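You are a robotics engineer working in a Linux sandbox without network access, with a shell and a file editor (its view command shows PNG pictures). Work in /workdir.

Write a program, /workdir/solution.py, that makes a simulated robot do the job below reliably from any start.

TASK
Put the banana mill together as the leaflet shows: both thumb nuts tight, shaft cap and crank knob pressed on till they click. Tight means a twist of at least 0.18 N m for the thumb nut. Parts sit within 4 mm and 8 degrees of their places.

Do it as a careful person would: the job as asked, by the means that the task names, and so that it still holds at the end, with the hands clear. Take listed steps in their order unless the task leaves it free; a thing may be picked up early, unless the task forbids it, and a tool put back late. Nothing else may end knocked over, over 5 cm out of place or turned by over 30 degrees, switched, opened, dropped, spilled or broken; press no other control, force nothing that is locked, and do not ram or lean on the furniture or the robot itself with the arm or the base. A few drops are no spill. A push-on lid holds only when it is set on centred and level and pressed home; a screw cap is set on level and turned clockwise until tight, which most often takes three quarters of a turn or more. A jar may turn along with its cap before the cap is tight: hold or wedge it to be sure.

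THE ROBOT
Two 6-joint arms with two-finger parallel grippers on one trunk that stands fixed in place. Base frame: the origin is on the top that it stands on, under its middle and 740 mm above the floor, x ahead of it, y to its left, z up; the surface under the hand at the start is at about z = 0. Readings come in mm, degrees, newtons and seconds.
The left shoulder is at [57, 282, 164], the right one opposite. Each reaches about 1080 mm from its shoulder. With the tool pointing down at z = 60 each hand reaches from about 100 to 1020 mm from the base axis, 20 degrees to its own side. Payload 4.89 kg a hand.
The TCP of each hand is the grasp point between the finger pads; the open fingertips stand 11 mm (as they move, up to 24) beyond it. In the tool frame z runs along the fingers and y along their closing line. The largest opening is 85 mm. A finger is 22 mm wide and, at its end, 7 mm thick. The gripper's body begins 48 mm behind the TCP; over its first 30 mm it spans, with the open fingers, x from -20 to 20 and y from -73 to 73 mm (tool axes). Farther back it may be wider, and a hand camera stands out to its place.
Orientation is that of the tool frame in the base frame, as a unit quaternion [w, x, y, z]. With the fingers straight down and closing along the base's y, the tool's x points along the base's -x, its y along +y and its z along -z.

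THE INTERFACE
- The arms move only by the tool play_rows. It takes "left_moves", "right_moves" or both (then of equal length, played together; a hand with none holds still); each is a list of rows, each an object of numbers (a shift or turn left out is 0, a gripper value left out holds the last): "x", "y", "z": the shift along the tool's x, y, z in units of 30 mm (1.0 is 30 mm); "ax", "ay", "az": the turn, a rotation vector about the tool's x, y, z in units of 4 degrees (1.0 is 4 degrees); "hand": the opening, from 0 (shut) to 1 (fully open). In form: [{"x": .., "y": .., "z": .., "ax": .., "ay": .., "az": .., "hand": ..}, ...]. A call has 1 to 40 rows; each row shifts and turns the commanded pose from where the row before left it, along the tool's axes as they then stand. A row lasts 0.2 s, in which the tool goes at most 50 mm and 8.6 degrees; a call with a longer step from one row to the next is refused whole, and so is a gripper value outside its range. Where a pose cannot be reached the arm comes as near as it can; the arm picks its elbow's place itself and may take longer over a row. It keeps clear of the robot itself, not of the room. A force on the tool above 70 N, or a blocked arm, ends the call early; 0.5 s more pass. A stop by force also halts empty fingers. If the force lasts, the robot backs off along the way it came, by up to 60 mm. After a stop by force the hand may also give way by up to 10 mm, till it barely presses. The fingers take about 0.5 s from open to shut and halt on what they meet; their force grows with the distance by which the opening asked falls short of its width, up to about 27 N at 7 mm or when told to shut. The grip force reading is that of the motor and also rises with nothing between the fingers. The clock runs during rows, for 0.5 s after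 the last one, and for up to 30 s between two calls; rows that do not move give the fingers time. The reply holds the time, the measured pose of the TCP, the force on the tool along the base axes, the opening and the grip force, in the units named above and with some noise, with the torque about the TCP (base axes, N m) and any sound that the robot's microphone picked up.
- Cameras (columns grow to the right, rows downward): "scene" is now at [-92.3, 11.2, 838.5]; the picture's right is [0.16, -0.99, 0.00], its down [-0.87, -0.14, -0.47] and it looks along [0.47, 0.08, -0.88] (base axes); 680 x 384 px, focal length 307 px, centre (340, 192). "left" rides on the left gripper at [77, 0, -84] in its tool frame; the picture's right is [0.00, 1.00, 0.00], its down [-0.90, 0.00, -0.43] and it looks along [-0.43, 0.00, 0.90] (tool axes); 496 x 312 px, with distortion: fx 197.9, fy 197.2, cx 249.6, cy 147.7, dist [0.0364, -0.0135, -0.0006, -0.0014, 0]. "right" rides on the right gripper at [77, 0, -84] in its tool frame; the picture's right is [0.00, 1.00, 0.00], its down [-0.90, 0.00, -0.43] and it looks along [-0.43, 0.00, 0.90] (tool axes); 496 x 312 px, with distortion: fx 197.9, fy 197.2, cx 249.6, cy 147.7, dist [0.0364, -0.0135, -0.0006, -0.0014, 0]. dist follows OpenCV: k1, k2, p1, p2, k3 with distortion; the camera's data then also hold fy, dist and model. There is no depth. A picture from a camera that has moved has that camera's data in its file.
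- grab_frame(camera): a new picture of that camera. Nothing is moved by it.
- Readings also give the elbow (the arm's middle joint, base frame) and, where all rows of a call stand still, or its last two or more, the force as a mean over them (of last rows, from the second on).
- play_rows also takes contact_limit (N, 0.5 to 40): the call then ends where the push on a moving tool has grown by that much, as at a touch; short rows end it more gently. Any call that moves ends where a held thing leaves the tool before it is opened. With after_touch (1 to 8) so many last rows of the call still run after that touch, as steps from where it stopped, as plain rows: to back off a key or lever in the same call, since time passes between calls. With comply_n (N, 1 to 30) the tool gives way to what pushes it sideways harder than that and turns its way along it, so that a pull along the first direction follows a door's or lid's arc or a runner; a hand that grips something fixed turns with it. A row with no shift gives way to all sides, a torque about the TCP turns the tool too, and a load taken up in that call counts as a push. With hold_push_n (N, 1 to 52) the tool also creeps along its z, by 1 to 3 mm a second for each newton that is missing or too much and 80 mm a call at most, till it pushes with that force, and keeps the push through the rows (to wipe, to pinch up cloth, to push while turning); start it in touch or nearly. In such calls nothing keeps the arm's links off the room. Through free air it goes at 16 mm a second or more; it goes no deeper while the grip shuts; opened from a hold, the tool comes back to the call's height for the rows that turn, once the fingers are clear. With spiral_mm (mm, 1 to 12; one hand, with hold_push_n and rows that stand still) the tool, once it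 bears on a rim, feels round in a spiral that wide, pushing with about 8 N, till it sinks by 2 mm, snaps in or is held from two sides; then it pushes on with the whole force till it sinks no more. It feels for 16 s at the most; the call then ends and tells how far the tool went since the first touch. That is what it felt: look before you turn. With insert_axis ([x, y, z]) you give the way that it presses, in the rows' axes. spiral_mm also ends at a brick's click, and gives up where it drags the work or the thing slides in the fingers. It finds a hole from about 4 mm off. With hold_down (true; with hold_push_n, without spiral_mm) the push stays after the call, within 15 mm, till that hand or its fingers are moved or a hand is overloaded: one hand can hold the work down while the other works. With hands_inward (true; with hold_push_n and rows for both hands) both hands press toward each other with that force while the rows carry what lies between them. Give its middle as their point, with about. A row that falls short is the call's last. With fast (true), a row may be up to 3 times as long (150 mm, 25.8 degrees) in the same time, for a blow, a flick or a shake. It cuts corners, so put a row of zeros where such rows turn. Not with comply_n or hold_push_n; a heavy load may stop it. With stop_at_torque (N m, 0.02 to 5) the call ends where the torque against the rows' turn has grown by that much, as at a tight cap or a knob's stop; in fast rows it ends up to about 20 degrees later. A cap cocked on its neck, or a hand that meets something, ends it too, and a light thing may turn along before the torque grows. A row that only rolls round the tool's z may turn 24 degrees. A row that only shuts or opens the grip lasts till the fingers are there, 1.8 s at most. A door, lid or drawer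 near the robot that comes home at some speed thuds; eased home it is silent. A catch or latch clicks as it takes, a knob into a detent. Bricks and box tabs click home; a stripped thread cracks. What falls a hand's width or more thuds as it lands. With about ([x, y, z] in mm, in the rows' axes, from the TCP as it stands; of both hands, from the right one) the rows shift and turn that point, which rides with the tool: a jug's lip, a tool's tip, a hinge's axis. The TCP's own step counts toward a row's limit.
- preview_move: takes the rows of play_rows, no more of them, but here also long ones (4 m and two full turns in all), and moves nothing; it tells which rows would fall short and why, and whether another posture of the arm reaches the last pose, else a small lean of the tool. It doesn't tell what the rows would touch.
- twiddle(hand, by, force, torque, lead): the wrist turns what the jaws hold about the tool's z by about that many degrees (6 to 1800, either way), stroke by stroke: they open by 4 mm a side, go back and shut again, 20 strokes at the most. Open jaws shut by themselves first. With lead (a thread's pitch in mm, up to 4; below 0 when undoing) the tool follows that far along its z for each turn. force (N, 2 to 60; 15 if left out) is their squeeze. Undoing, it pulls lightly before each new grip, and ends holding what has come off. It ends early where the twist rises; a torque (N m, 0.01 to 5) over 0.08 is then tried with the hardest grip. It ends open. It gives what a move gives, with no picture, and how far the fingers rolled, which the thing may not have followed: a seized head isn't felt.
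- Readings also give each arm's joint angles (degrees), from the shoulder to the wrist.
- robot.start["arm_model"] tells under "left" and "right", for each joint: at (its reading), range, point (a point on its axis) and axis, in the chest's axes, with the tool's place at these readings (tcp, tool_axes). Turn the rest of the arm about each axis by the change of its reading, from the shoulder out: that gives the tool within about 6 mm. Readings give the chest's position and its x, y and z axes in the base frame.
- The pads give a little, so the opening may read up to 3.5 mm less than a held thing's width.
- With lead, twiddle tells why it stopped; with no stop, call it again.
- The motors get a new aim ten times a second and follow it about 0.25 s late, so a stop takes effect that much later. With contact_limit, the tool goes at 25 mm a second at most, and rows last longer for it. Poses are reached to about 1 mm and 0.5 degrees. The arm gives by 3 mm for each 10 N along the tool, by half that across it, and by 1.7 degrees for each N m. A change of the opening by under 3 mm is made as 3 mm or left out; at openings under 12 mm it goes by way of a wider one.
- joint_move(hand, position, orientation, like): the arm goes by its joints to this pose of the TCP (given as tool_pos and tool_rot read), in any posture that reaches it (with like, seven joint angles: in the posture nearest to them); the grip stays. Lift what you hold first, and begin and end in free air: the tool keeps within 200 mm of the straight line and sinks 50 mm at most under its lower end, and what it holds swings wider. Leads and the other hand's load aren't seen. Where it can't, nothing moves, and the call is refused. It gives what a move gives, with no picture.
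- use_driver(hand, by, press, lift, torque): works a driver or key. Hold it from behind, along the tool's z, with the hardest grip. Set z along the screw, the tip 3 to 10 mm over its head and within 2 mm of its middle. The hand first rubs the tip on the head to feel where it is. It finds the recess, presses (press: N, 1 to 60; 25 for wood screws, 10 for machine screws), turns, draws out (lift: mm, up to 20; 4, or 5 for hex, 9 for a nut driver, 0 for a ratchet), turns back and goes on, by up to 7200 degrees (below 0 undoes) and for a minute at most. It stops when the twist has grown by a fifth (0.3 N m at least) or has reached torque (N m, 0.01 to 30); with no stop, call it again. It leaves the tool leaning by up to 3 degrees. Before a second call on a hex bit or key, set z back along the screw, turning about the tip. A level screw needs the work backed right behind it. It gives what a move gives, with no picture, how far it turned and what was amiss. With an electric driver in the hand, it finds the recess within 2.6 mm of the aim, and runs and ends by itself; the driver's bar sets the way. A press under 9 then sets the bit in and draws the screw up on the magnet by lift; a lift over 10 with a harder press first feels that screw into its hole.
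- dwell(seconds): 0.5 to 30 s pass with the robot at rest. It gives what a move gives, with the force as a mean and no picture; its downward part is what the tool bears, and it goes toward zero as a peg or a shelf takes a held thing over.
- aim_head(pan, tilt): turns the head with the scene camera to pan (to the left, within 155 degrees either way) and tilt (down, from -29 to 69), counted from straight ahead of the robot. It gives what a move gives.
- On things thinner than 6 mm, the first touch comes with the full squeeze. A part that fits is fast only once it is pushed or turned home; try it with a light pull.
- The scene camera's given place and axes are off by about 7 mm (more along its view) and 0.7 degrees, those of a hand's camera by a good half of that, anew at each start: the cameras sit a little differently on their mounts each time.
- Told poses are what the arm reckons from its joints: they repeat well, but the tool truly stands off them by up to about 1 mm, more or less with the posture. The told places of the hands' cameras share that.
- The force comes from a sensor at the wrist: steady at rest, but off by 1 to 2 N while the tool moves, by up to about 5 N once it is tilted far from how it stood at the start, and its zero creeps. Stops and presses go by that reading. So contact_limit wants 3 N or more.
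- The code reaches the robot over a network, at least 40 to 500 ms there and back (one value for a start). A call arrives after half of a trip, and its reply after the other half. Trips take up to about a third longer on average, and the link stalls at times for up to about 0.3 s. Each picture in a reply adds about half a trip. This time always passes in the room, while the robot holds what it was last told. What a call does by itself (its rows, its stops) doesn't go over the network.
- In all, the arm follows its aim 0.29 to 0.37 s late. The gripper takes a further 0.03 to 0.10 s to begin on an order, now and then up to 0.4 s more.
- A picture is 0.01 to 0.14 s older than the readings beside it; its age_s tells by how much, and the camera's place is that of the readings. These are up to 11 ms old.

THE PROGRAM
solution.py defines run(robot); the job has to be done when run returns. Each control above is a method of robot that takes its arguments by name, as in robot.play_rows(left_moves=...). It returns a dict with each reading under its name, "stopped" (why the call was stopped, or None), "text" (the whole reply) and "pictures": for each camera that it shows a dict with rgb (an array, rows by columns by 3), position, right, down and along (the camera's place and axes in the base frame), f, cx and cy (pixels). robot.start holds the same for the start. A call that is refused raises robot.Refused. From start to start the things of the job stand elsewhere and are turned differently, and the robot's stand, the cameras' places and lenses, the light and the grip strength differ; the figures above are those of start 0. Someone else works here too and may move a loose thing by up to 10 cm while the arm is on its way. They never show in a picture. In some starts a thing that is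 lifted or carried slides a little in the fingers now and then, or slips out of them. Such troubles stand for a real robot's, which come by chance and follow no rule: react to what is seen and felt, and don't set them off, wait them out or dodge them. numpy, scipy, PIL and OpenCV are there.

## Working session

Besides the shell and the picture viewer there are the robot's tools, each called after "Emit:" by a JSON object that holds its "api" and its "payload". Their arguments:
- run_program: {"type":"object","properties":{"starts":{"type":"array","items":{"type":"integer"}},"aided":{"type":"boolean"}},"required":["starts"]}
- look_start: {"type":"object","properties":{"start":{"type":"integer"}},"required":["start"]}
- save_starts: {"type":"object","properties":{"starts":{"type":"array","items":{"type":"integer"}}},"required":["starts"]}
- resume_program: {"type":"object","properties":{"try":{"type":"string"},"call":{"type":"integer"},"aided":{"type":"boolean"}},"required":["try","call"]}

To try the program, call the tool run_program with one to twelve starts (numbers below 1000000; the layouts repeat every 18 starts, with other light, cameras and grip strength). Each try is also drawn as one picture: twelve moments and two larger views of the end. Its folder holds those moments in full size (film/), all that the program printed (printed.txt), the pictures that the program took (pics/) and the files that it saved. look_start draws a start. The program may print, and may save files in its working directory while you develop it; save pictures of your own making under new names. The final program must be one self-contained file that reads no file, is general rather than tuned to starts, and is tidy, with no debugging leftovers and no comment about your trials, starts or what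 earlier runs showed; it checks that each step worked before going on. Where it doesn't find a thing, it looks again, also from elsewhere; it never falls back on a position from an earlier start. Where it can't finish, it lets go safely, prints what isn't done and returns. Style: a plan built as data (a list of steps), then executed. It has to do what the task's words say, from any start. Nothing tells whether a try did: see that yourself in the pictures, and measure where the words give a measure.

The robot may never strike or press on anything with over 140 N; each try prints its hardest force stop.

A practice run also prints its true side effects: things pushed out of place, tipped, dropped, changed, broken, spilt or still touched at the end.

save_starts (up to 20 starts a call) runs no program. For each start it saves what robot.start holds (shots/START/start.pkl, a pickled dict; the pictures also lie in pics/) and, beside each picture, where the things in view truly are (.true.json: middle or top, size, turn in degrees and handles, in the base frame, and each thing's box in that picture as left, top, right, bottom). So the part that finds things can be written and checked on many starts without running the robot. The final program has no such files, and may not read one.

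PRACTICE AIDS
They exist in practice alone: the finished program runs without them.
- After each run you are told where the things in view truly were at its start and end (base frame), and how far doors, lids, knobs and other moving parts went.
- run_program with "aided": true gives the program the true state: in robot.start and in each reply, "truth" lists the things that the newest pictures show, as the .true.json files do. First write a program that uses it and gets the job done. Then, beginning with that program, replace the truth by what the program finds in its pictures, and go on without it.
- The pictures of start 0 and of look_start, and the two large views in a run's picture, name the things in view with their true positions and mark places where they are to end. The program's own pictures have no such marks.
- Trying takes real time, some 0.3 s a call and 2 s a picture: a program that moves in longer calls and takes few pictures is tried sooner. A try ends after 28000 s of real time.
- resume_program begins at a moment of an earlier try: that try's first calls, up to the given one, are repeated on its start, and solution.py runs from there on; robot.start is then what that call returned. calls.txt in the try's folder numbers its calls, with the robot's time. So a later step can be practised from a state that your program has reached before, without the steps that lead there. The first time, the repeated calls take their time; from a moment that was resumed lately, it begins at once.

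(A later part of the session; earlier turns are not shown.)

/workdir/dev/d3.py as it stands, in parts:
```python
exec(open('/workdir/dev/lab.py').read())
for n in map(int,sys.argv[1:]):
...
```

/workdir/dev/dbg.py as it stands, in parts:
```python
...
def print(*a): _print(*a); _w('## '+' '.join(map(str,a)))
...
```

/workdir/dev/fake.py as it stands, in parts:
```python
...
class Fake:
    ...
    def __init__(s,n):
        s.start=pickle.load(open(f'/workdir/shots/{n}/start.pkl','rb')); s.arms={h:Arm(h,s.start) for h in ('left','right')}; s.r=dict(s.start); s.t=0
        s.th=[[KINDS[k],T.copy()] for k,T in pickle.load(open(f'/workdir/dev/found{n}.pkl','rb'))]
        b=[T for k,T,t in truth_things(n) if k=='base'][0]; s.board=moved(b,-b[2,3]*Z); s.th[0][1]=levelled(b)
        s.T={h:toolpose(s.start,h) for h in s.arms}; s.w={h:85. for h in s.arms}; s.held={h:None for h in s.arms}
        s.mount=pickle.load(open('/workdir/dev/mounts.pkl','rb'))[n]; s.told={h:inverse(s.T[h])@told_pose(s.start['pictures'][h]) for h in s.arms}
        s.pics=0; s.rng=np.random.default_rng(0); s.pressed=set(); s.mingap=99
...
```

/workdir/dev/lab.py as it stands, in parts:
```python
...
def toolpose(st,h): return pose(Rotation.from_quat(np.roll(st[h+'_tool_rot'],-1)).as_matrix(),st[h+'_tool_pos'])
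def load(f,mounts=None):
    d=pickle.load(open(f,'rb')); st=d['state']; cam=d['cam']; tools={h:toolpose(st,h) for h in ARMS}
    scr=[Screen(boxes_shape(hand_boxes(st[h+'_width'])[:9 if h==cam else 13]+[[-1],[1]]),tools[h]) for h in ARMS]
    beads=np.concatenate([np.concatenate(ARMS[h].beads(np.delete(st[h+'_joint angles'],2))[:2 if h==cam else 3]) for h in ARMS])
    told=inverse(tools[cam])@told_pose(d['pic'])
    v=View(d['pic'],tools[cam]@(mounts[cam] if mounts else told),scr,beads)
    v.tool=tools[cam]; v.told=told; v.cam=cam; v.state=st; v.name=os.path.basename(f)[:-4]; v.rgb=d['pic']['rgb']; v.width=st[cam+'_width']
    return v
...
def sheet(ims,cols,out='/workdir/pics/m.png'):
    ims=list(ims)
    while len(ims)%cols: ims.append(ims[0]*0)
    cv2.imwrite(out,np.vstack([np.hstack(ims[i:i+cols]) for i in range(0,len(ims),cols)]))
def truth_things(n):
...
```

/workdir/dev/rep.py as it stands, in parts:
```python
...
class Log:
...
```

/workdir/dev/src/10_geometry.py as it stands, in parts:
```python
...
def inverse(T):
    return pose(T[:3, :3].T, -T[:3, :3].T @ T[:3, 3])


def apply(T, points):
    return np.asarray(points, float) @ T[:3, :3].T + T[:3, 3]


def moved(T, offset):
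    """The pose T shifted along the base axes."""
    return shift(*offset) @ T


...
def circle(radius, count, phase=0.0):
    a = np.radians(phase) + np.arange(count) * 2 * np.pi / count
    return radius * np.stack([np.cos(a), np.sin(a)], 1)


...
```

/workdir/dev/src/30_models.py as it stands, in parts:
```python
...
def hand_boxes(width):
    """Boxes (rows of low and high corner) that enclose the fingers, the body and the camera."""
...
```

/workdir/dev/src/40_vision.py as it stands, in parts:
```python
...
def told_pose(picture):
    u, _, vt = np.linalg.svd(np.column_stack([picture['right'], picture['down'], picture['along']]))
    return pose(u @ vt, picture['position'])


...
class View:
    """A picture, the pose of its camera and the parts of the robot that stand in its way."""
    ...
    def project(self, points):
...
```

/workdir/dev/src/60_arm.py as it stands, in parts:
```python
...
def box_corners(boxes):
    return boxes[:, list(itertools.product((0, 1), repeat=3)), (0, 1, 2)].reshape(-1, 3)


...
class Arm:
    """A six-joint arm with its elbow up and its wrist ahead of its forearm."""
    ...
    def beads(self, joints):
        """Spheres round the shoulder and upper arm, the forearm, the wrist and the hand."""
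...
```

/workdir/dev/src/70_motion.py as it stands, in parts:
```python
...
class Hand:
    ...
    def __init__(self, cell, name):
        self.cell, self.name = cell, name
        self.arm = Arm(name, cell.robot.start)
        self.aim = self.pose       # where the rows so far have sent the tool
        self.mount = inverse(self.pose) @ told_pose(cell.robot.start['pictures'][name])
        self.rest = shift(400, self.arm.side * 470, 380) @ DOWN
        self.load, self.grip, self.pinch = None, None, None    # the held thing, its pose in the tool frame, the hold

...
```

```bash
cd /workdir/dev; export OMP_NUM_THREADS=1 OPENBLAS_NUM_THREADS=1; cat > /tmp/q.py <<'E'
exec(open('/workdir/dev/rep.py').read())
for s,ns in {20:[207],24:[117],26:[141,142,150],27:[426],29:[62,72,74,200],32:[61,63,65,79]}.items():
    L=Log(f'018_start{s}')
    for n in ns:
        name,k,r=L.calls[n]; h='left' if 'left_moves' in k else 'right'; A=Arm(h,L.start); j=np.delete(r[h+'_joint angles'],2); T=toolpose(r,h)
        sn=L.snaps[max(m for m in L.snaps if m<n)]; B=sn['board']
        out=[]
        for b in A.beads(j)[1:]:
            q=apply(inverse(B),b[:,:3]); i=(q[:,1]+b[:,3]).argmax(); out.append('far %.0f (x%.0f z%.0f)'%(q[i,1]+b[i,3],q[i,0],q[i,2]))
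        c=apply(inverse(B)@T,box_corners(hand_boxes(85))); i=c[:,1].argmax()
        print(s,n,h,T[:3,3],'z',T[:3,2],'x',T[:3,0],' | '.join(out),'box',c[i], 'board x %.0f'%B[0,3])
E
python /tmp/q.py
```

```text
20 207 right [509.3  53.1 227.5] z [-0.7  -0.01 -0.71] x [-0.71  0.01  0.7 ] far 338 (x214 z466) | far 361 (x66 z415) | far 267 (x67 z321) box [ 30.28 266.14 307.81] board x 375
24 117 left [519.9 120.6 220. ] z [-0.71  0.01 -0.7 ] x [-0.7   0.01  0.71] far 322 (x-140 z460) | far 375 (x1 z404) | far 280 (x0 z312) box [-36.16 278.21 299.11] board x 375
26 141 right [533.7 -87.9 197.2] z [-0.66 -0.24 -0.71] x [-0.67 -0.24  0.7 ] far 339 (x194 z440) | far 374 (x45 z384) | far 286 (x77 z290) box [ 97.66 294.75 278.54] board x 375
26 142 right [533.1 -90.2 196.8] z [-0.66 -0.24 -0.71] x [-0.67 -0.24  0.7 ] far 338 (x197 z439) | far 374 (x48 z384) | far 286 (x79 z289) box [101.46 294.28 278.11] board x 375
26 150 right [ 523.1 -139.4  185.8] z [-0.7  -0.13 -0.7 ] x [-0.7  -0.1   0.71] far 324 (x270 z427) | far 374 (x126 z371) | far 280 (x143 z278) box [173.7  284.43 266.11] board x 375
27 426 right [459.2  86.5 162.8] z [-0.84  0.22 -0.5 ] x [-0.49  0.12  0.86] far 331 (x277 z364) | far 346 (x140 z294) | far 235 (x112 z228) box [ 84.66 236.49 206.18] board x 375
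29 62 left [520.1 122.9 164.8] z [-0.71 -0.   -0.7 ] x [-0.7   0.    0.71] far 320 (x-144 z405) | far 374 (x-4 z349) | far 279 (x-4 z256) box [ 32.96 277.18 244.3 ] board x 375
29 72 left [510.4 385.1 127.9] z [-0.7  -0.   -0.71] x [-0.71 -0.    0.7 ] far 255 (x-381 z370) | far 362 (x-268 z314) | far 268 (x-267 z220) box [-229.61  266.78  208.56] board x 375
29 74 left [521.1 384.3 126.4] z [-0.71 -0.01 -0.71] x [-0.71 -0.    0.71] far 269 (x-380 z368) | far 374 (x-266 z311) | far 279 (x-266 z218) box [-229.06  278.16  206.04] board x 375
29 200 right [506.4  50.7 229.1] z [-0.71 -0.   -0.7 ] x [-0.7   0.    0.71] far 338 (x215 z466) | far 361 (x68 z413) | far 266 (x68 z320) box [104.92 263.85 308.17] board x 375
32 61 left [465.   16.9 179.3] z [-0.68  0.01 -0.73] x [-0.73  0.03  0.68] far 330 (x-141 z422) | far 362 (x6 z372) | far 271 (x5 z275) box [-30.58 270.42 263.78] board x 325
32 63 left [477.4  16.4 196.2] z [-0.68  0.01 -0.73] x [-0.73  0.03  0.68] far 342 (x-139 z438) | far 374 (x8 z388) | far 283 (x6 z291) box [-29.89 283.04 280.41] board x 325
32 65 left [461.3  17.1 200.1] z [-0.69  0.02 -0.72] x [-0.72  0.03  0.69] far 331 (x-139 z441) | far 362 (x7 z389) | far 269 (x5 z294) box [-30.43 268.35 282.17] board x 325
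32 79 left [460.1  17.  235.7] z [-0.75  0.03 -0.66] x [-0.66  0.01  0.75] far 348 (x-133 z469) | far 374 (x12 z410) | far 274 (x8 z322) box [-28.82 273.31 307.63] board x 325
```

View /workdir/runs/018_start32/film.png

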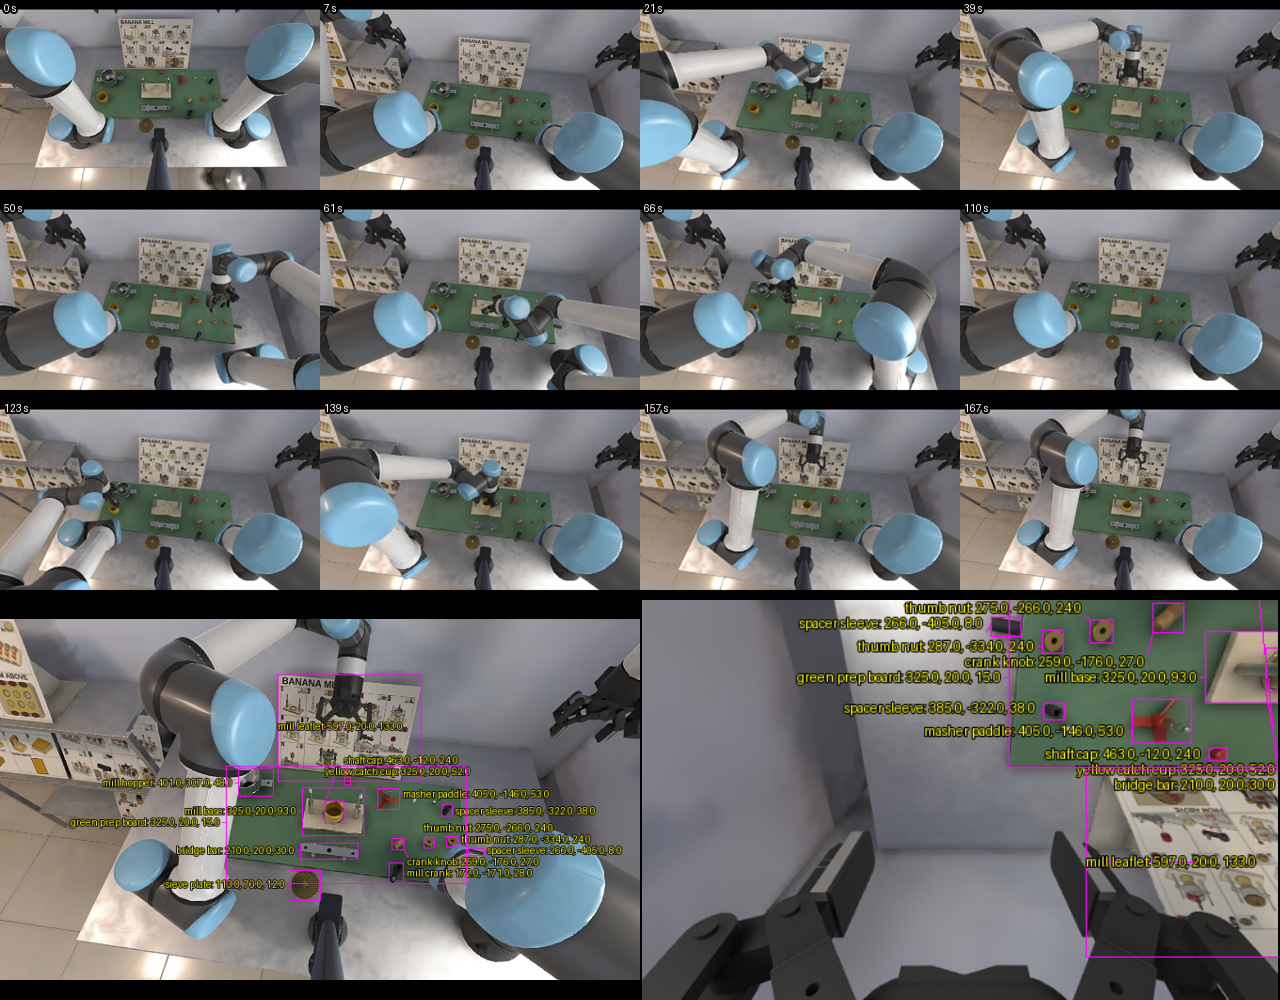

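```bash
cd /workdir/dev; export OMP_NUM_THREADS=1 OPENBLAS_NUM_THREADS=1; cat > /tmp/q.py <<'E'
exec(open('/workdir/dev/lab.py').read())
ims=[]
for n in (1,14,3,7):
    st=pickle.load(open(f'/workdir/shots/{n}/start.pkl','rb')); pic=st['pictures']['scene']; v=View(pic,told_pose(pic),[],np.zeros((0,4)))
    b=[T for k,T,t in truth_things(n) if k=='base'][0]; B=moved(b,-b[2,3]*Z)
    im=cv2.resize((255*(pic['rgb'][:,:,::-1]/255.)**0.8).astype(np.uint8),None,fx=1.3,fy=1.3,interpolation=cv2.INTER_CUBIC)
    for x in range(-900,901,100):
        for y in (-400,-200,0,200,372):
            p=(v.project(apply(B,(x,y,0)))+0.5)*1.3; cv2.circle(im,tuple(int(a) for a in p),2,(255,0,255) if x%500 else (0,255,255),-1)
    cv2.putText(im,f'{n} {B[:2,3]}',(4,14),0,0.5,(0,255,255),1); ims.append(im)
sheet(ims,2)
E
python /tmp/q.py
```

```text
(no output)
```

View /workdir/pics/m.png

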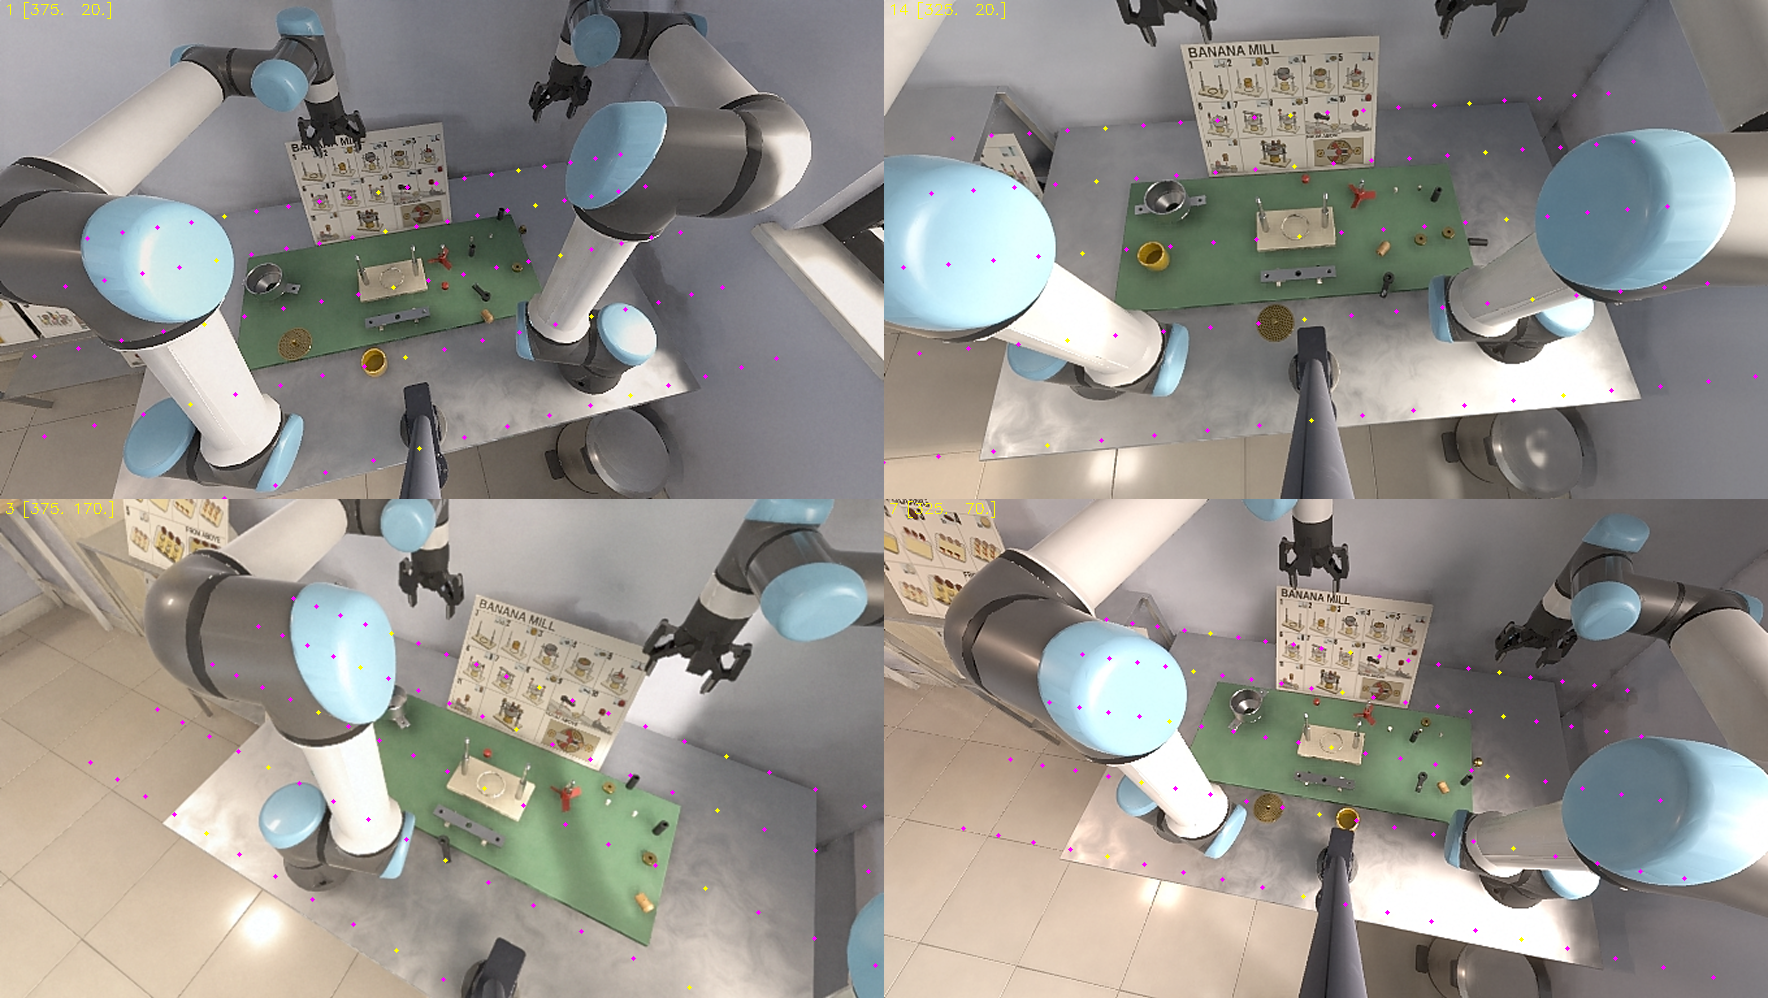

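```bash
cd /workdir/runs; grep -n "## " 018_start21/trace.txt | tail -14 | head -5; awk '/## right thumb nut: done/{f=1} f' 018_start21/trace.txt | cut -c1-190 | grep -v "play .*w8[45]\.[0-9]$" | head -150
```

```text
430:## right thumb nut: done
496:## crank onto the shaft: done
551:## shaft cap: done
620:## crank knob: the knob does not sit on its seat
637:## crank knob: the knob is not where it was
## right thumb nut: done
plan(crank #1 True) -> None 1.6s
 plan(crank #24 False None) -> left/w8/c14.8/tilt17>15 0.8s
plan_lay_down(crank) -> left/w8/c14.8/tilt17>15 0.8s
      @301 pic left
      @303 pic left
examine(left crank) -> #2 5.9s
plan(crank #1 True #1) -> None 0.3s
plan(crank #1 True) -> None 0.8s
 plan(crank #24 False None) -> left/w8/c14.9/tilt17>15 0.8s
plan_lay_down(crank) -> left/w8/c14.9/tilt17>15 0.8s
      @304 t1088 play left_mo=9 p[153.8 166.0 88.5] F[-0.2 -1.0 0.2] w25.9
      @305 pic left
      @306 t1090 play left_mo=2 p[157.5 169.5 74.6] F[-0.9 -1.0 0.8] w25.9
      @307 t1092 play left_mo=8 contact=6 p[166.1 177.0 36.6] F[-0.6 0.0 1.2] w25.9
      @308 t1094 play left_mo=2 p[167.7 176.7 36.1] F[-1.5 -1.9 3.4] w25.9
      @309 t1095 play left_mo=2 p[168.5 176.7 35.3] F[-1.3 -0.5 3.6] w25.9
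      @310 t1097 play left_mo=3 p[168.4 176.3 35.8] F[-2.4 -1.5 6.2] w8.3
      @311 t1099 play left_mo=3 p[168.6 176.3 63.9] F[-0.9 -1.1 0.4] w8.0
pick(crank left/w8/c14.9/tilt17>15 #2) -> None 0.2s
      @312 t1104 play left_mo=23 p[262.3 336.5 73.2] F[0.2 -0.2 0.0] w8.0
      @313 t1106 play left_mo=2 p[262.1 336.3 63.7] F[0.1 0.4 -0.1] w8.0
      @314 t1108 play left_mo=10 contact=4 p[262.2 336.4 52.0] F[0.0 0.3 0.5] w8.0 s:row 8 (left hand): dF by as much as was asked; the commanded pose now lies on the row's li
      @315 t1110 play left_mo=3 p[262.1 336.4 52.0] F[-0.5 0.2 0.4] w25.6
      @316 t1112 play left_mo=4 p[277.7 336.3 109.8] F[-0.3 -0.1 -0.1] w25.6
lay_down(left (260.0 376.9 16.0|t0 h-90)) -> None 0.1s
plan(crank #1 True) -> left/w24.4/c33.8/tilt30>30 0.8s
      @318 pic left
      @320 pic left
examine(left crank) -> #2 1.7s
plan(crank #1 True #1) -> left/w24.4/c36.4/tilt30>30 0.2s
      @321 t1127 play left_mo=24 p[260.5 343.8 91.7] F[-0.4 -0.1 -0.3] w42.9
      @322 pic left
      @323 t1129 play left_mo=2 p[259.7 351.4 79.2] F[-0.6 -0.1 0.6] w42.9
      @324 t1132 play left_mo=9 contact=6 p[257.1 371.1 44.8] F[0.0 -0.1 0.4] w42.9
      @325 t1134 play left_mo=3 p[257.0 371.1 44.9] F[-0.5 -0.1 1.1] w24.8
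      @326 t1135 play left_mo=4 p[256.8 371.1 94.7] F[0.2 0.6 -0.6] w24.8
pick(crank left/w24.4/c36.4/tilt30>30 #2) -> None 0.2s
      @327 t1138 play left_mo=6 p[294.8 304.7 156.0] F[-0.3 0.3 -0.2] w24.8
      @328 t1142 play left_mo=17 p[374.6 165.8 245.9] F[-0.1 0.1 0.5] w24.8
      @329 t1144 play left_mo=2 p[374.8 166.8 225.9] F[-0.3 0.0 0.4] w24.8
      @330 pic left
 sight_mill(#1) -> [0.50 (0.1 -0.7 -0.0|t0 h-0)] 0.1s
 sight_play(crank .) -> (37.2 -66.1 -0.0|t0 h11) 0.0s
take_aim(left crank (0.0 0.0 140.0|t0 h0) False) -> (375.0 164.4 185.5|t148 h100) 0.3s
      @331 t1146 play left_mo=4 p[375.3 165.5 215.5] F[-0.1 0.6 0.7] w24.8
      @332 t1148 play left_mo=2 p[374.3 163.8 214.5] F[-0.5 0.7 0.6] w24.8
      @333 t1149 play left_mo=2 p[375.5 164.4 214.6] F[0.0 0.8 0.7] w24.8
      @334 t1153 play left_mo=12 contact=4 p[375.9 163.9 184.8] F[-0.4 0.4 1.4] w24.8 s:row 12 (left hand): dF by as much as was asked; the commanded pose now lies on the row's l
lower(left crank (375.0 164.4 185.5|t148 h100)) -> -0.73 0.0s
      @335 t1154 play left_mo=4 p[374.8 164.1 184.7] F[0.1 0.3 0.4] w24.8
      @336 t1156 play left_mo=3 p[374.8 164.1 184.6] F[0.4 0.1 0.3] w42.9
      @337 t1158 play left_mo=5 p[374.6 132.7 236.1] F[-0.1 0.8 -0.1] w42.9
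      @338 pic left
      @340 pic left
      @342 pic left
 sight_mill(#3) -> [0.44 (-0.1 -0.0 -0.5|t0 h0)] 0.5s
 search_over_seat(crank 24 #3) -> [0.29 (375.0 169.1 156.1|t0 h-90)] 0.3s
is_seated(left crank 0.00) -> True 1.2s
## crank onto the shaft: done
plan(cap #24 True) -> left/w19/c6.5/tilt0>0 2.3s
      @344 pic left
      @346 pic left
examine(left cap) -> #2 1.2s
plan(cap #24 True #1) -> left/w19/c6.4/tilt0>0 1.7s
      @347 t1189 play left_mo=19 p[456.5 215.5 187.9] F[-0.7 -0.4 -0.3] w27.5
      @348 t1191 play left_mo=6 p[456.3 215.3 98.1] F[-0.9 -0.9 0.3] w27.5
      @349 pic left
      @350 t1193 play left_mo=2 p[456.3 215.1 83.2] F[-1.5 -1.0 1.4] w27.5
      @351 t1196 play left_mo=8 contact=6 p[456.5 215.1 43.1] F[-0.5 -0.9 -0.1] w27.5
      @352 t1197 play left_mo=2 p[456.2 216.1 43.9] F[-0.7 -1.3 -0.3] w27.5
      @353 t1198 play left_mo=2 p[457.2 216.3 43.0] F[-0.9 -0.5 0.5] w27.5
      @354 t1200 play left_mo=2 p[457.3 215.2 42.9] F[-0.6 -0.2 0.8] w27.5
      @355 t1202 play left_mo=3 p[457.4 215.3 44.0] F[-0.5 -0.3 0.2] w18.9
      @356 t1204 play left_mo=7 p[456.7 215.2 153.9] F[-0.9 -0.8 -0.6] w18.9
pick(cap left/w19/c6.4/tilt0>0 #2) -> None 0.6s
      @357 t1210 play left_mo=26 p[373.7 169.2 231.5] F[-1.2 -1.0 0.6] w18.9
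      @358 t1212 play left_mo=2 p[373.6 169.3 221.6] F[-0.8 -1.0 0.2] w18.9
      @359 pic left
 sight_mill(#1) -> [0.49 (-0.8 1.2 0.5|t0 h-0)] 0.2s
 sight_play(cap .) -> (0.6 -0.4 0.0|t0 h0) 0.0s
take_aim(left cap (0.0 0.0 155.3|t0 h90) False) -> (373.8 169.7 200.4|t179 h180) 0.4s
      @360 t1214 play left_mo=2 p[373.4 169.4 211.0] F[-1.7 -0.9 0.5] w18.9
      @361 t1216 play left_mo=5 contact=4 p[373.7 169.0 200.2] F[-0.6 -0.8 1.5] w18.9 s:row 5 (left hand): dF by as much as was asked; the commanded pose now lies on the row's li
lower(left cap (373.8 169.7 200.4|t179 h180)) -> -0.16 0.0s
      @362 t1218 play left_mo=3 p[373.8 169.0 200.2] F[-0.3 -0.9 0.3] w36.8
      @363 t1220 play left_mo=4 p[372.5 169.0 259.6] F[-0.8 -1.3 -0.6] w36.8
      @364 pic left
      @366 pic left
      @368 pic left
 sight_mill(#3) -> [0.50 (0.5 -0.2 0.0|t0 h0)] 0.5s
 search_over_seat(cap 24 #3) -> [0.56 (375.1 169.5 172.1|t0 h-0)] 0.3s
is_seated(left cap 1.50) -> True 1.5s
      @369 t1234 play left_mo=16 p[375.1 170.1 233.6] F[-0.9 -1.1 -0.1] w0.0
      @370 t1235 play left_mo=2 p[374.9 170.2 223.7] F[-0.4 -0.8 0.7] w0.0
      @371 t1237 play left_mo=2 p[375.0 169.0 223.8] F[-0.1 -1.1 1.3] w0.0
      @372 t1239 play left_mo=9 contact=4 p[375.2 168.8 212.1] F[-1.2 -0.9 1.6] w0.0 s:row 8 (left hand): dF by as much as was asked; the commanded pose now lies on the row's li
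      @373 t1241 play left_mo=5 hold_pu=10 p[375.5 169.2 211.8] F[-2.6 -1.1 8.5] w0.0
      @374 t1243 play left_mo=5 hold_pu=18 p[375.5 169.0 211.8] F[-2.8 0.4 17.7] w0.0
      @375 t1245 play left_mo=5 hold_pu=26 p[375.7 169.0 210.6] F[-6.7 0.9 25.7] w0.0 h:snap
      @376 t1247 play left_mo=5 p[375.3 169.5 270.2] F[-0.8 -1.0 -0.6] w0.0
      @378 pic left
      @380 pic left
      @382 pic left
 sight_mill(#3) -> [0.50 (0.2 -0.0 -0.8|t0 h0)] 0.5s
 search_over_seat(cap 24 #3) -> [0.57 (375.2 169.8 171.1|t0 h-0)] 0.3s
is_seated(left cap 0) -> True 1.4s
## shaft cap: done
plan(knob #24 True) -> None 2.2s
 plan(knob #24 False None) -> None 5.6s
 plan(knob #24 False None) -> right/w32/c10.2/tilt4>3 2.2s
plan_lay_down(knob) -> right/w32/c10.2/tilt4>3 7.8s
      @385 pic right
      @387 pic right
examine(right knob) -> #2 0.8s
plan(knob #24 True #1) -> None 0.9s
plan(knob #24 True) -> None 1.9s
 plan(knob #24 False None) -> None 5.4s
 plan(knob #24 False None) -> right/w32/c10.5/tilt4>3 2.3s
plan_lay_down(knob) -> right/w32/c10.5/tilt4>3 7.7s
      @388 t1302 play right_m=29 p[282.9 -197.8 100.4] F[-0.7 0.4 0.2] w50.4
      @389 pic right
      @390 t1304 play right_m=2 p[282.0 -199.0 86.0] F[-0.9 0.2 0.9] w50.4
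      @391 t1307 play right_m=9 contact=6 p[280.9 -201.0 46.1] F[-0.7 0.5 0.3] w50.4
      @392 t1308 play right_m=2 p[281.1 -200.1 46.3] F[-0.5 0.0 0.1] w50.4
      @393 t1310 play right_m=3 p[281.1 -200.2 46.2] F[-0.2 -0.3 0.0] w31.7
      @394 t1311 play right_m=3 p[280.8 -200.1 75.9] F[-0.8 -0.4 -0.5] w31.7
pick(knob right/w32/c10.5/tilt4>3 #2) -> None 0.2s
      @395 t1320 play right_m=36 p[320.3 -100.9 71.1] F[-1.1 0.1 0.0] w31.7
      @396 t1321 play right_m=2 p[320.3 -100.9 61.2] F[-0.9 0.8 0.1] w31.7
      @397 t1324 play right_m=10 contact=4 p[320.0 -100.6 46.2] F[-0.3 0.5 0.4] w31.7 s:row 10 (right hand): dF by as much as was asked; the commanded pose now lies on the row's 
      @398 t1326 play right_m=3 p[320.0 -100.6 46.2] F[-0.8 0.5 0.1] w49.9
      @399 t1328 play right_m=5 p[322.1 -103.9 106.4] F[-1.1 0.4 -0.8] w50.4
lay_down(right (328.0 -113.8 25.9|t87 h120)) -> None 0.1s
plan(knob #24 True) -> left/w23/c41.0/tilt42>45 2.2s
      @402 pic left
      @404 pic left
examine(left knob) -> #2 0.7s
plan(knob #24 True #1) -> left/w23/c41.0/tilt41>45 1.3s
      @405 t1350 play left_mo=14 p[298.1 -55.6 81.4] F[-1.8 -1.4 0.1] w40.8
      @406 pic left
      @407 t1352 play left_mo=2 p[303.0 -64.2 69.8] F[-0.8 -0.6 0.1] w40.8
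      @408 t1354 play left_mo=8 contact=6 p[316.3 -86.7 40.4] F[-1.2 -1.4 0.2] w40.8
      @409 t1356 play left_mo=2 p[312.1 -88.0 43.5] F[-0.7 -1.2 0.4] w40.8
      @410 t1358 play left_mo=3 p[312.1 -88.0 43.4] F[-1.0 -1.3 0.4] w22.4
      @411 t1359 play left_mo=3 p[312.1 -88.2 83.2] F[-1.2 -0.8 -0.7] w22.4
pick(knob left/w23/c41.0/tilt41>45 #2) -> None 0.2s
      @412 t1368 play left_mo=36 p[353.9 38.1 143.5] F[0.4 1.0 0.2] w22.4
      @413 t1371 play left_mo=14 p[379.6 113.7 248.1] F[0.5 1.3 0.5] w22.4
      @414 t1373 play left_mo=2 p[379.3 113.8 228.6] F[0.6 0.9 0.2] w22.4
```

```bash
cd /workdir/runs; awk '/@413 /{f=1} f' 018_start21/trace.txt | cut -c1-170 | grep -v "play .*w8[45]\.[0-9]$" | head -90
```

```text
      @413 t1371 play left_mo=14 p[379.6 113.7 248.1] F[0.5 1.3 0.5] w22.4
      @414 t1373 play left_mo=2 p[379.3 113.8 228.6] F[0.6 0.9 0.2] w22.4
      @415 pic left
 sight_mill(#1) -> [0.46 (0.9 -1.0 -1.7|t0 h0)] 0.2s
 sight_play(knob .) -> (36.8 -64.4 0.0|t0 h10) 0.0s
take_aim(left knob (40.0 0.0 149.8|t0 h15) False) -> (385.5 116.6 204.1|t144 h105) 0.4s
      @416 t1375 play left_mo=4 p[386.2 115.3 222.6] F[-0.5 0.4 0.8] w22.4
      @417 t1377 play left_mo=2 p[385.5 116.6 220.7] F[0.7 0.1 -0.3] w22.4
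      @418 t1378 play left_mo=7 contact=4 p[385.1 117.2 213.9] F[-0.5 0.3 1.2] w22.4 s:row 5 (left hand): dF by as much as was asked; the commanded pose now lies on the r
      @419 t1380 play left_mo=5 contact=8 p[385.4 116.6 213.2] F[0.1 0.2 0.1] w22.4 s:row 3 (left hand): dF by as much as was asked; the commanded pose now lies on the ro
      @420 t1399 play left_mo=5 hold_pu=8 spiral_=4 p[387.3 112.6 196.7] F[-0.1 0.5 1.7] w22.1 s:row 5 (left hand): it sank and bears again, or is held from two sides; th
lower(left knob (385.5 116.6 204.1|t144 h105)) -> -7.38 0.1s
      @421 t1401 play left_mo=3 p[387.3 112.6 196.7] F[0.3 0.3 0.3] w40.8
      @422 t1402 play left_mo=4 p[397.4 78.0 244.3] F[0.1 0.6 0.1] w40.8
      @423 pic left
      @425 pic left
      @427 pic left
 sight_mill(#3) -> [0.38 (-0.6 0.6 -1.3|t0 h-0)] 0.5s
 search_over_seat(knob 24 #3) -> [0.06 (373.0 129.1 175.8|t0 h-75)] 0.3s
is_seated(left knob 1.50) -> False 1.2s
## crank knob: the knob does not sit on its seat
      @428 pic left
      @430 pic left
      @432 pic left
 sight_mill(#3) -> [0.42 (-0.4 -0.3 -0.7|t0 h0)] 0.7s
 search_over_seat(knob 24 #3) -> [0.05 (374.9 129.8 167.6|t0 h-75)] 0.4s
is_seated(left knob 1.50) -> False 1.6s
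plan(knob #24 True) -> left/w23/c0.8/tilt1>0 0.7s
      @434 pic left
      @436 pic left
 sight_mill(#2) -> [0.44 (0.3 1.9 -3.0|t1 h-0)] 0.4s
 search_over_seat(knob 70 #2) -> [0.08 (376.5 131.6 228.5|t0 h-75)] 0.5s
examine(left knob) -> ! 1.2s
## crank knob: the knob is not where it was
      @438 pic left
      @440 pic left
      @442 pic left
 find(knob #3) -> (556.0 122.2 40.8|t163 h-85) 1.7s
seek(knob) -> None 3.4s
plan(knob #24 True) -> None 2.7s
 plan(knob #24 False None) -> None 3.0s
 plan(knob #24 False None) -> None 3.0s
 plan(knob #24 False None) -> None 3.0s
plan_lay_down(knob) -> None 9.1s
      @444 pic left
      @446 pic left
examine(left knob) -> #2 1.8s
plan(knob #24 True #1) -> left/w23/c36.9/tilt6>60 1.9s
      @447 t1481 play left_mo=15 p[548.2 130.0 95.9] F[-1.2 -1.1 -0.4] w36.0
      @448 pic left
      @449 t1483 play left_mo=2 p[546.8 128.5 80.7] F[-0.7 -1.1 -0.6] w36.0
      @450 t1486 play left_mo=8 contact=6 p[543.2 125.9 41.3] F[-2.1 -1.3 1.3] w36.0
      @451 t1487 play left_mo=2 p[545.5 125.2 42.3] F[-2.6 -0.8 0.2] w36.0
      @452 t1489 play left_mo=3 p[545.6 125.2 42.4] F[-1.2 -0.5 0.1] w22.4
      @453 t1491 play left_mo=4 p[545.6 125.0 102.5] F[-1.1 -0.8 -1.2] w22.4
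pick(knob left/w23/c36.9/tilt6>60 #2) -> None 0.2s
      @454 t1496 play left_mo=22 p[469.7 123.4 148.5] F[1.4 2.5 -0.8] w22.4
      @455 t1501 play left_mo=16 p[389.3 122.7 242.0] F[0.8 1.6 -1.0] w22.4
      @456 t1502 play left_mo=2 p[389.4 122.9 232.0] F[0.7 2.5 -0.6] w22.4
      @457 pic left
 sight_mill(#1) -> [0.41 (-0.2 -0.5 -1.2|t0 h-0)] 0.2s
 sight_play(knob .) -> (4.8 -11.8 -0.0|t0 h2) 0.0s
take_aim(left knob (40.0 0.0 149.8|t0 h60) False) -> (390.5 119.9 205.0|t111 h149) 0.4s
      @458 t1505 play left_mo=4 p[391.7 119.9 221.5] F[0.9 3.1 -0.8] w22.4
      @459 t1506 play left_mo=2 p[390.5 120.0 222.6] F[0.7 3.0 -1.2] w22.4
      @460 t1509 play left_mo=8 contact=4 p[390.5 119.9 202.2] F[1.9 2.6 -0.6] w22.4 s:row 8 (left hand): dF by as much as was asked; the commanded pose now lies on the r
lower(left knob (390.5 119.9 205.0|t111 h149)) -> -2.80 0.0s
      @461 t1511 play left_mo=3 p[390.5 119.9 202.2] F[1.7 3.1 -0.8] w41.3
      @462 t1513 play left_mo=5 p[438.8 91.7 224.1] F[0.8 2.9 -0.6] w41.3
      @463 pic left
      @465 pic left
      @467 pic left
 sight_mill(#3) -> [0.41 (0.0 -0.7 -0.2|t0 h0)] 0.6s
 search_over_seat(knob 24 #3) -> [0.07 (372.6 129.6 164.0|t0 h-30)] 0.3s
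is_seated(left knob 1.50) -> False 1.4s
## crank knob: the knob does not sit on its seat
      @468 pic left
      @470 pic left
      @472 pic left
 sight_mill(#3) -> [0.44 (0.0 0.9 -1.4|t0 h-0)] 0.6s
 search_over_seat(knob 24 #3) -> [0.02 (372.8 129.2 164.7|t0 h-30)] 0.3s
is_seated(left knob 1.50) -> False 1.4s
plan(knob #24 True) -> left/w23/c0.1/tilt0>0 0.3s
      @474 pic left
      @476 pic left
 sight_mill(#2) -> [0.43 (0.1 0.6 -2.6|t0 h-0)] 0.4s
 search_over_seat(knob 70 #2) -> [0.08 (376.7 131.2 181.9|t0 h-30)] 0.5s
examine(left knob) -> ! 1.2s
## crank knob: the knob is not where it was
      @478 pic left
```

```bash
cd /workdir/runs; awk '/## right thumb nut: done/{f=1} f' 018_start27/trace.txt | cut -c1-150 | grep -v "play .*w8[45]\.[0-9]$" | grep -v "^ *plan\|pic " | head -120
```

```text
## right thumb nut: done
examine(left crank) -> #2 1.8s
      @308 t1082 play left_mo=9 p[153.8 111.6 83.4] F[-0.3 -0.9 0.1] w42.6
      @310 t1084 play left_mo=2 p[153.4 111.8 67.8] F[-0.1 -0.8 0.4] w42.6
      @311 t1087 play left_mo=8 contact=6 p[153.6 111.6 28.1] F[-0.1 -1.0 0.3] w42.6
      @312 t1089 play left_mo=3 p[153.6 111.6 28.2] F[0.0 -1.0 0.3] w24.7
      @313 t1090 play left_mo=3 p[153.9 111.4 58.0] F[-0.3 -1.1 -0.6] w24.7
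pick(crank left/w24.4/c9.1/tilt0>0 #2) -> None 0.1s
      @314 t1099 play left_mo=39 p[260.2 140.0 129.6] F[-0.5 -1.1 -0.3] w24.7
      @315 t1103 play left_mo=15 p[376.3 170.7 234.5] F[-0.1 -1.1 -0.2] w24.7
      @316 t1104 play left_mo=2 p[376.3 170.4 225.0] F[-0.2 -1.1 -0.2] w24.7
 sight_mill(#1) -> [0.56 (-1.0 -2.0 -0.7|t0 h0)] 0.2s
 sight_play(crank .) -> (-2.8 7.2 0.0|t0 h-1) 0.0s
take_aim(left crank (0.0 0.0 140.0|t0 h-0) False) -> (374.4 169.6 183.3|t180 h89) 0.4s
      @318 t1106 play left_mo=2 p[374.6 170.3 212.6] F[-0.3 -0.8 0.1] w24.7
      @319 t1108 play left_mo=2 p[374.8 169.1 212.4] F[-0.1 -0.9 -0.1] w24.7
      @320 t1111 play left_mo=12 contact=4 p[374.6 169.2 184.0] F[-0.2 -1.3 0.8] w24.7 s:row 12 (left hand): dF by as much as was asked; the commanded
lower(left crank (374.4 169.6 183.3|t180 h89)) -> 0.71 0.0s
      @321 t1113 play left_mo=3 p[374.6 169.2 184.0] F[-0.3 -1.0 0.0] w42.9
      @322 t1114 play left_mo=4 p[374.5 169.5 244.6] F[0.1 -0.8 -0.3] w42.9
 sight_mill(#3) -> [0.54 (0.3 0.2 -1.2|t0 h0)] 0.5s
 search_over_seat(crank 24 #3) -> [0.37 (375.1 169.8 156.3|t0 h-90)] 0.3s
is_seated(left crank 0.00) -> True 1.3s
## crank onto the shaft: done
examine(left cap) -> #2 0.8s
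      @332 t1139 play left_mo=11 p[335.7 48.1 198.3] F[-0.5 -0.5 0.2] w31.5
      @333 t1141 play left_mo=6 p[335.6 48.7 98.0] F[-0.2 -0.8 0.2] w31.5
      @335 t1143 play left_mo=2 p[335.7 48.6 83.4] F[0.1 -1.0 0.3] w31.5
      @336 t1145 play left_mo=8 contact=6 p[335.9 48.5 43.4] F[0.0 -1.1 0.0] w31.5
      @337 t1147 play left_mo=2 p[335.9 47.5 42.7] F[-0.2 -0.9 0.1] w31.5
      @338 t1148 play left_mo=2 p[335.8 48.4 42.7] F[-0.4 -0.8 0.0] w31.5
      @339 t1149 play left_mo=2 p[335.9 48.6 43.8] F[-0.2 -1.2 -0.2] w31.5
      @340 t1151 play left_mo=3 p[335.9 48.6 44.0] F[-0.1 -0.8 0.3] w18.6
      @341 t1154 play left_mo=8 p[336.2 48.7 173.8] F[-0.1 -0.8 -0.6] w18.6
pick(cap left/w19/c5.3/tilt0>0 #2) -> None 0.3s
      @342 t1158 play left_mo=15 p[374.0 171.2 232.9] F[-0.4 -1.1 0.0] w18.6
      @343 t1159 play left_mo=2 p[373.9 171.1 223.6] F[-0.5 -1.1 0.0] w18.6
 sight_mill(#1) -> [0.54 (-1.1 1.2 -0.0|t0 h-0)] 0.2s
 sight_play(cap .) -> (0.3 -0.3 0.0|t0 h0) 0.0s
take_aim(left cap (0.0 0.0 155.3|t0 h75) False) -> (374.1 169.6 200.3|t180 h165) 0.4s
      @345 t1161 play left_mo=2 p[374.2 170.0 211.5] F[-0.5 -1.1 -0.1] w18.6
      @346 t1163 play left_mo=6 contact=4 p[374.7 170.0 200.2] F[-0.7 -0.7 0.6] w18.6 s:row 6 (left hand): dF by as much as was asked; the commanded p
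lower(left cap (374.1 169.6 200.3|t180 h165)) -> -0.06 0.0s
      @347 t1165 play left_mo=3 p[374.7 170.0 200.2] F[-0.5 -0.7 -0.2] w37.6
      @348 t1167 play left_mo=4 p[374.2 170.2 259.8] F[-0.7 -0.9 -0.5] w37.6
 sight_mill(#3) -> [0.58 (0.4 0.1 -1.0|t0 h0)] 0.5s
 search_over_seat(cap 24 #3) -> [0.56 (375.1 170.4 172.4|t0 h-15)] 0.3s
is_seated(left cap 1.50) -> True 1.6s
      @354 t1182 play left_mo=16 p[375.0 171.1 234.4] F[-0.7 -1.1 -0.2] w0.0
      @355 t1184 play left_mo=2 p[374.8 170.9 224.2] F[-0.5 -1.2 0.1] w0.0
      @356 t1186 play left_mo=9 contact=4 p[375.2 170.8 212.0] F[-0.3 -1.2 0.4] w0.0 s:row 9 (left hand): dF by as much as was asked; the commanded po
      @357 t1188 play left_mo=5 hold_pu=10 p[375.4 170.5 211.8] F[-0.7 0.1 10.1] w0.0
      @358 t1190 play left_mo=5 hold_pu=18 p[375.5 170.9 211.6] F[-1.3 -0.7 19.4] w0.0
      @359 t1192 play left_mo=5 hold_pu=26 p[375.4 170.4 210.6] F[-3.3 1.3 24.9] w0.0 h:snap
      @360 t1194 play left_mo=5 p[374.5 170.6 269.9] F[-0.3 -1.3 -0.4] w0.0
 sight_mill(#3) -> [0.56 (0.2 -0.7 -0.1|t0 h0)] 0.6s
 search_over_seat(cap 24 #3) -> [0.54 (375.0 170.0 171.0|t0 h-15)] 0.4s
is_seated(left cap 0) -> True 1.5s
## shaft cap: done
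examine(left knob) -> #2 0.7s
      @371 t1222 play left_mo=8 p[236.2 -34.2 85.7] F[-0.1 -1.6 0.0] w41.4
      @373 t1224 play left_mo=2 p[242.7 -42.1 74.4] F[-0.3 -1.5 -0.1] w41.4
      @374 t1227 play left_mo=9 contact=6 p[259.7 -61.5 44.7] F[-0.4 -1.5 0.1] w41.4
      @375 t1228 play left_mo=2 p[260.6 -62.4 43.4] F[-0.4 -1.7 -0.1] w41.4
      @376 t1230 play left_mo=2 p[260.6 -62.5 43.5] F[-0.3 -1.5 0.1] w41.4
      @377 t1232 play left_mo=3 p[260.6 -62.4 43.5] F[-0.1 -1.4 0.2] w22.4
      @378 t1233 play left_mo=3 p[260.5 -62.2 83.3] F[-0.2 -1.6 -0.6] w22.4
pick(knob left/w23/c39.6/tilt41>45 #2) -> None 0.1s
      @379 t1241 play left_mo=36 p[337.1 50.2 142.4] F[-0.5 0.0 -0.6] w22.4
      @380 t1245 play left_mo=14 p[382.4 116.6 247.0] F[-0.4 -0.1 -0.2] w22.4
      @381 t1246 play left_mo=2 p[382.3 116.5 226.9] F[-0.2 0.1 -0.4] w22.4
 sight_mill(#1) -> [0.49 (-0.5 0.5 -0.2|t0 h-0)] 0.2s
 sight_play(knob .) -> (26.1 -47.6 0.0|t0 h8) 0.0s
take_aim(left knob (40.0 -0.0 149.8|t0 h30) False) -> (387.7 116.8 198.2|t135 h120) 0.3s
      @383 t1249 play left_mo=2 p[387.3 117.2 214.4] F[-0.7 0.1 -0.6] w22.4
      @384 t1250 play left_mo=2 p[388.3 116.6 215.3] F[-0.7 -0.2 -0.8] w22.4
      @385 t1252 play left_mo=8 contact=4 p[388.3 116.3 211.5] F[-0.2 -0.3 0.6] w22.4 s:row 4 (left hand): dF by as much as was asked; the commanded p
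      @386 t1253 play left_mo=6 contact=8 p[388.4 116.1 211.4] F[-0.4 0.1 0.9] w22.4 s:row 3 (left hand): dF by as much as was asked; the commanded po
      @387 t1270 play left_mo=5 hold_pu=8 spiral_=4 p[385.1 114.5 208.9] F[0.5 -1.3 5.4] w22.4
      @388 t1272 play left_mo=5 contact=8 p[385.6 114.6 208.4] F[-0.3 0.2 -0.8] w22.4 s:row 3 (left hand): dF by as much as was asked; the commanded p
      @389 t1273 play left_mo=5 contact=8 p[385.1 114.7 208.2] F[-0.3 -0.3 0.3] w22.4 s:row 3 (left hand): dF by as much as was asked; the commanded p
      @390 t1286 play left_mo=5 hold_pu=8 spiral_=4 p[384.5 119.9 192.5] F[-0.3 0.1 0.9] w22.0 s:row 5 (left hand): it sank and bears again, or is hel
lower(left knob (387.7 116.8 198.2|t135 h120)) -> -5.66 0.1s
      @391 t1288 play left_mo=3 p[384.5 119.9 192.5] F[-0.5 -0.1 -0.3] w40.7 h:thud
      @392 t1290 play left_mo=4 p[406.9 82.2 233.2] F[-0.7 0.2 -0.9] w40.7
 sight_mill(#3) -> [0.43 (1.2 -0.6 -2.2|t1 h0)] 0.5s
 search_over_seat(knob 24 #3) -> [0.07 (375.1 127.1 190.0|t0 h-60)] 0.3s
is_seated(left knob 1.50) -> False 1.1s
## crank knob: the knob does not sit on its seat
 sight_mill(#3) -> [0.45 (-0.4 0.1 -1.0|t0 h0)] 0.6s
 search_over_seat(knob 24 #3) -> [0.06 (373.2 128.9 181.0|t0 h-60)] 0.3s
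is_seated(left knob 1.50) -> False 1.6s
 sight_mill(#2) -> [0.45 (0.5 -1.4 -0.5|t0 h0)] 0.4s
 search_over_seat(knob 70 #2) -> [0.17 (375.0 132.2 181.6|t0 h-60)] 0.5s
examine(left knob) -> ! 1.1s
## crank knob: the knob is not where it was
 find(knob #3) -> (556.1 48.0 20.1|t62 h-174) 1.3s
seek(knob) -> None 3.2s
examine(left knob) -> #2 1.2s
      @418 t1363 play right_m=20 p[483.2 48.2 136.3] F[-0.8 1.9 -1.8] w41.0
      @419 t1365 play right_m=4 p[505.2 47.2 91.5] F[-1.2 2.6 -1.1] w41.0
      @421 t1367 play right_m=2 p[512.4 47.0 78.1] F[-1.1 2.5 -1.0] w41.0
      @422 t1370 play right_m=8 contact=6 p[530.2 46.2 42.7] F[-1.3 2.1 -1.0] w41.0
      @423 t1371 play right_m=2 p[527.8 47.0 43.5] F[-1.1 2.5 -1.2] w41.0
      @424 t1372 play right_m=3 p[527.9 46.9 43.5] F[-1.1 2.2 -1.2] w22.4
      @425 t1374 play right_m=4 p[527.7 47.2 103.4] F[-1.3 2.9 -1.7] w22.4
pick(knob right/w23/c48.4/tilt26>60 #2) -> None 0.3s
      @426 t1382 play right_m=30 p[459.2 86.5 162.8] F[0.9 0.2 4.3] w22.4 s:row 30 (right hand): the arm was blocked (hand on something outside); the 
## crank knob: the right hand did not arrive (stopped in row 30 (right hand): the arm was blocked (hand on something outside); the commanded pose is n
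      @427 t1385 play right_m=11 p[374.4 -64.1 83.9] F[0.8 0.2 4.2] w22.4
      @428 t1386 play right_m=2 p[374.8 -63.8 63.9] F[0.6 0.1 4.6] w22.4
      @429 t1389 play right_m=10 contact=4 p[374.9 -63.9 51.3] F[0.6 0.0 5.2] w22.4 s:row 9 (right hand): dF by as much as was asked; the commanded po
      @430 t1390 play right_m=3 p[374.9 -63.9 51.3] F[0.8 -0.2 4.3] w40.7
      @431 t1392 play right_m=4 p[424.4 -78.0 81.3] F[0.7 -0.4 3.7] w40.7
lay_down(right (360.0 -60.0 16.0|t0 h-15)) -> None 0.1s
examine(left knob) -> #2 0.8s
      @437 t1411 play left_mo=13 p[348.2 -56.2 112.0] F[-0.4 -1.0 0.3] w40.7
      @439 t1413 play left_mo=2 p[348.2 -56.3 97.3] F[-0.5 -1.3 0.2] w40.7
      @440 t1415 play left_mo=8 contact=6 p[348.6 -56.1 56.8] F[-1.0 -1.3 0.5] w40.7
      @441 t1417 play left_mo=2 p[348.3 -55.2 55.9] F[-0.4 -0.8 0.5] w40.7
```

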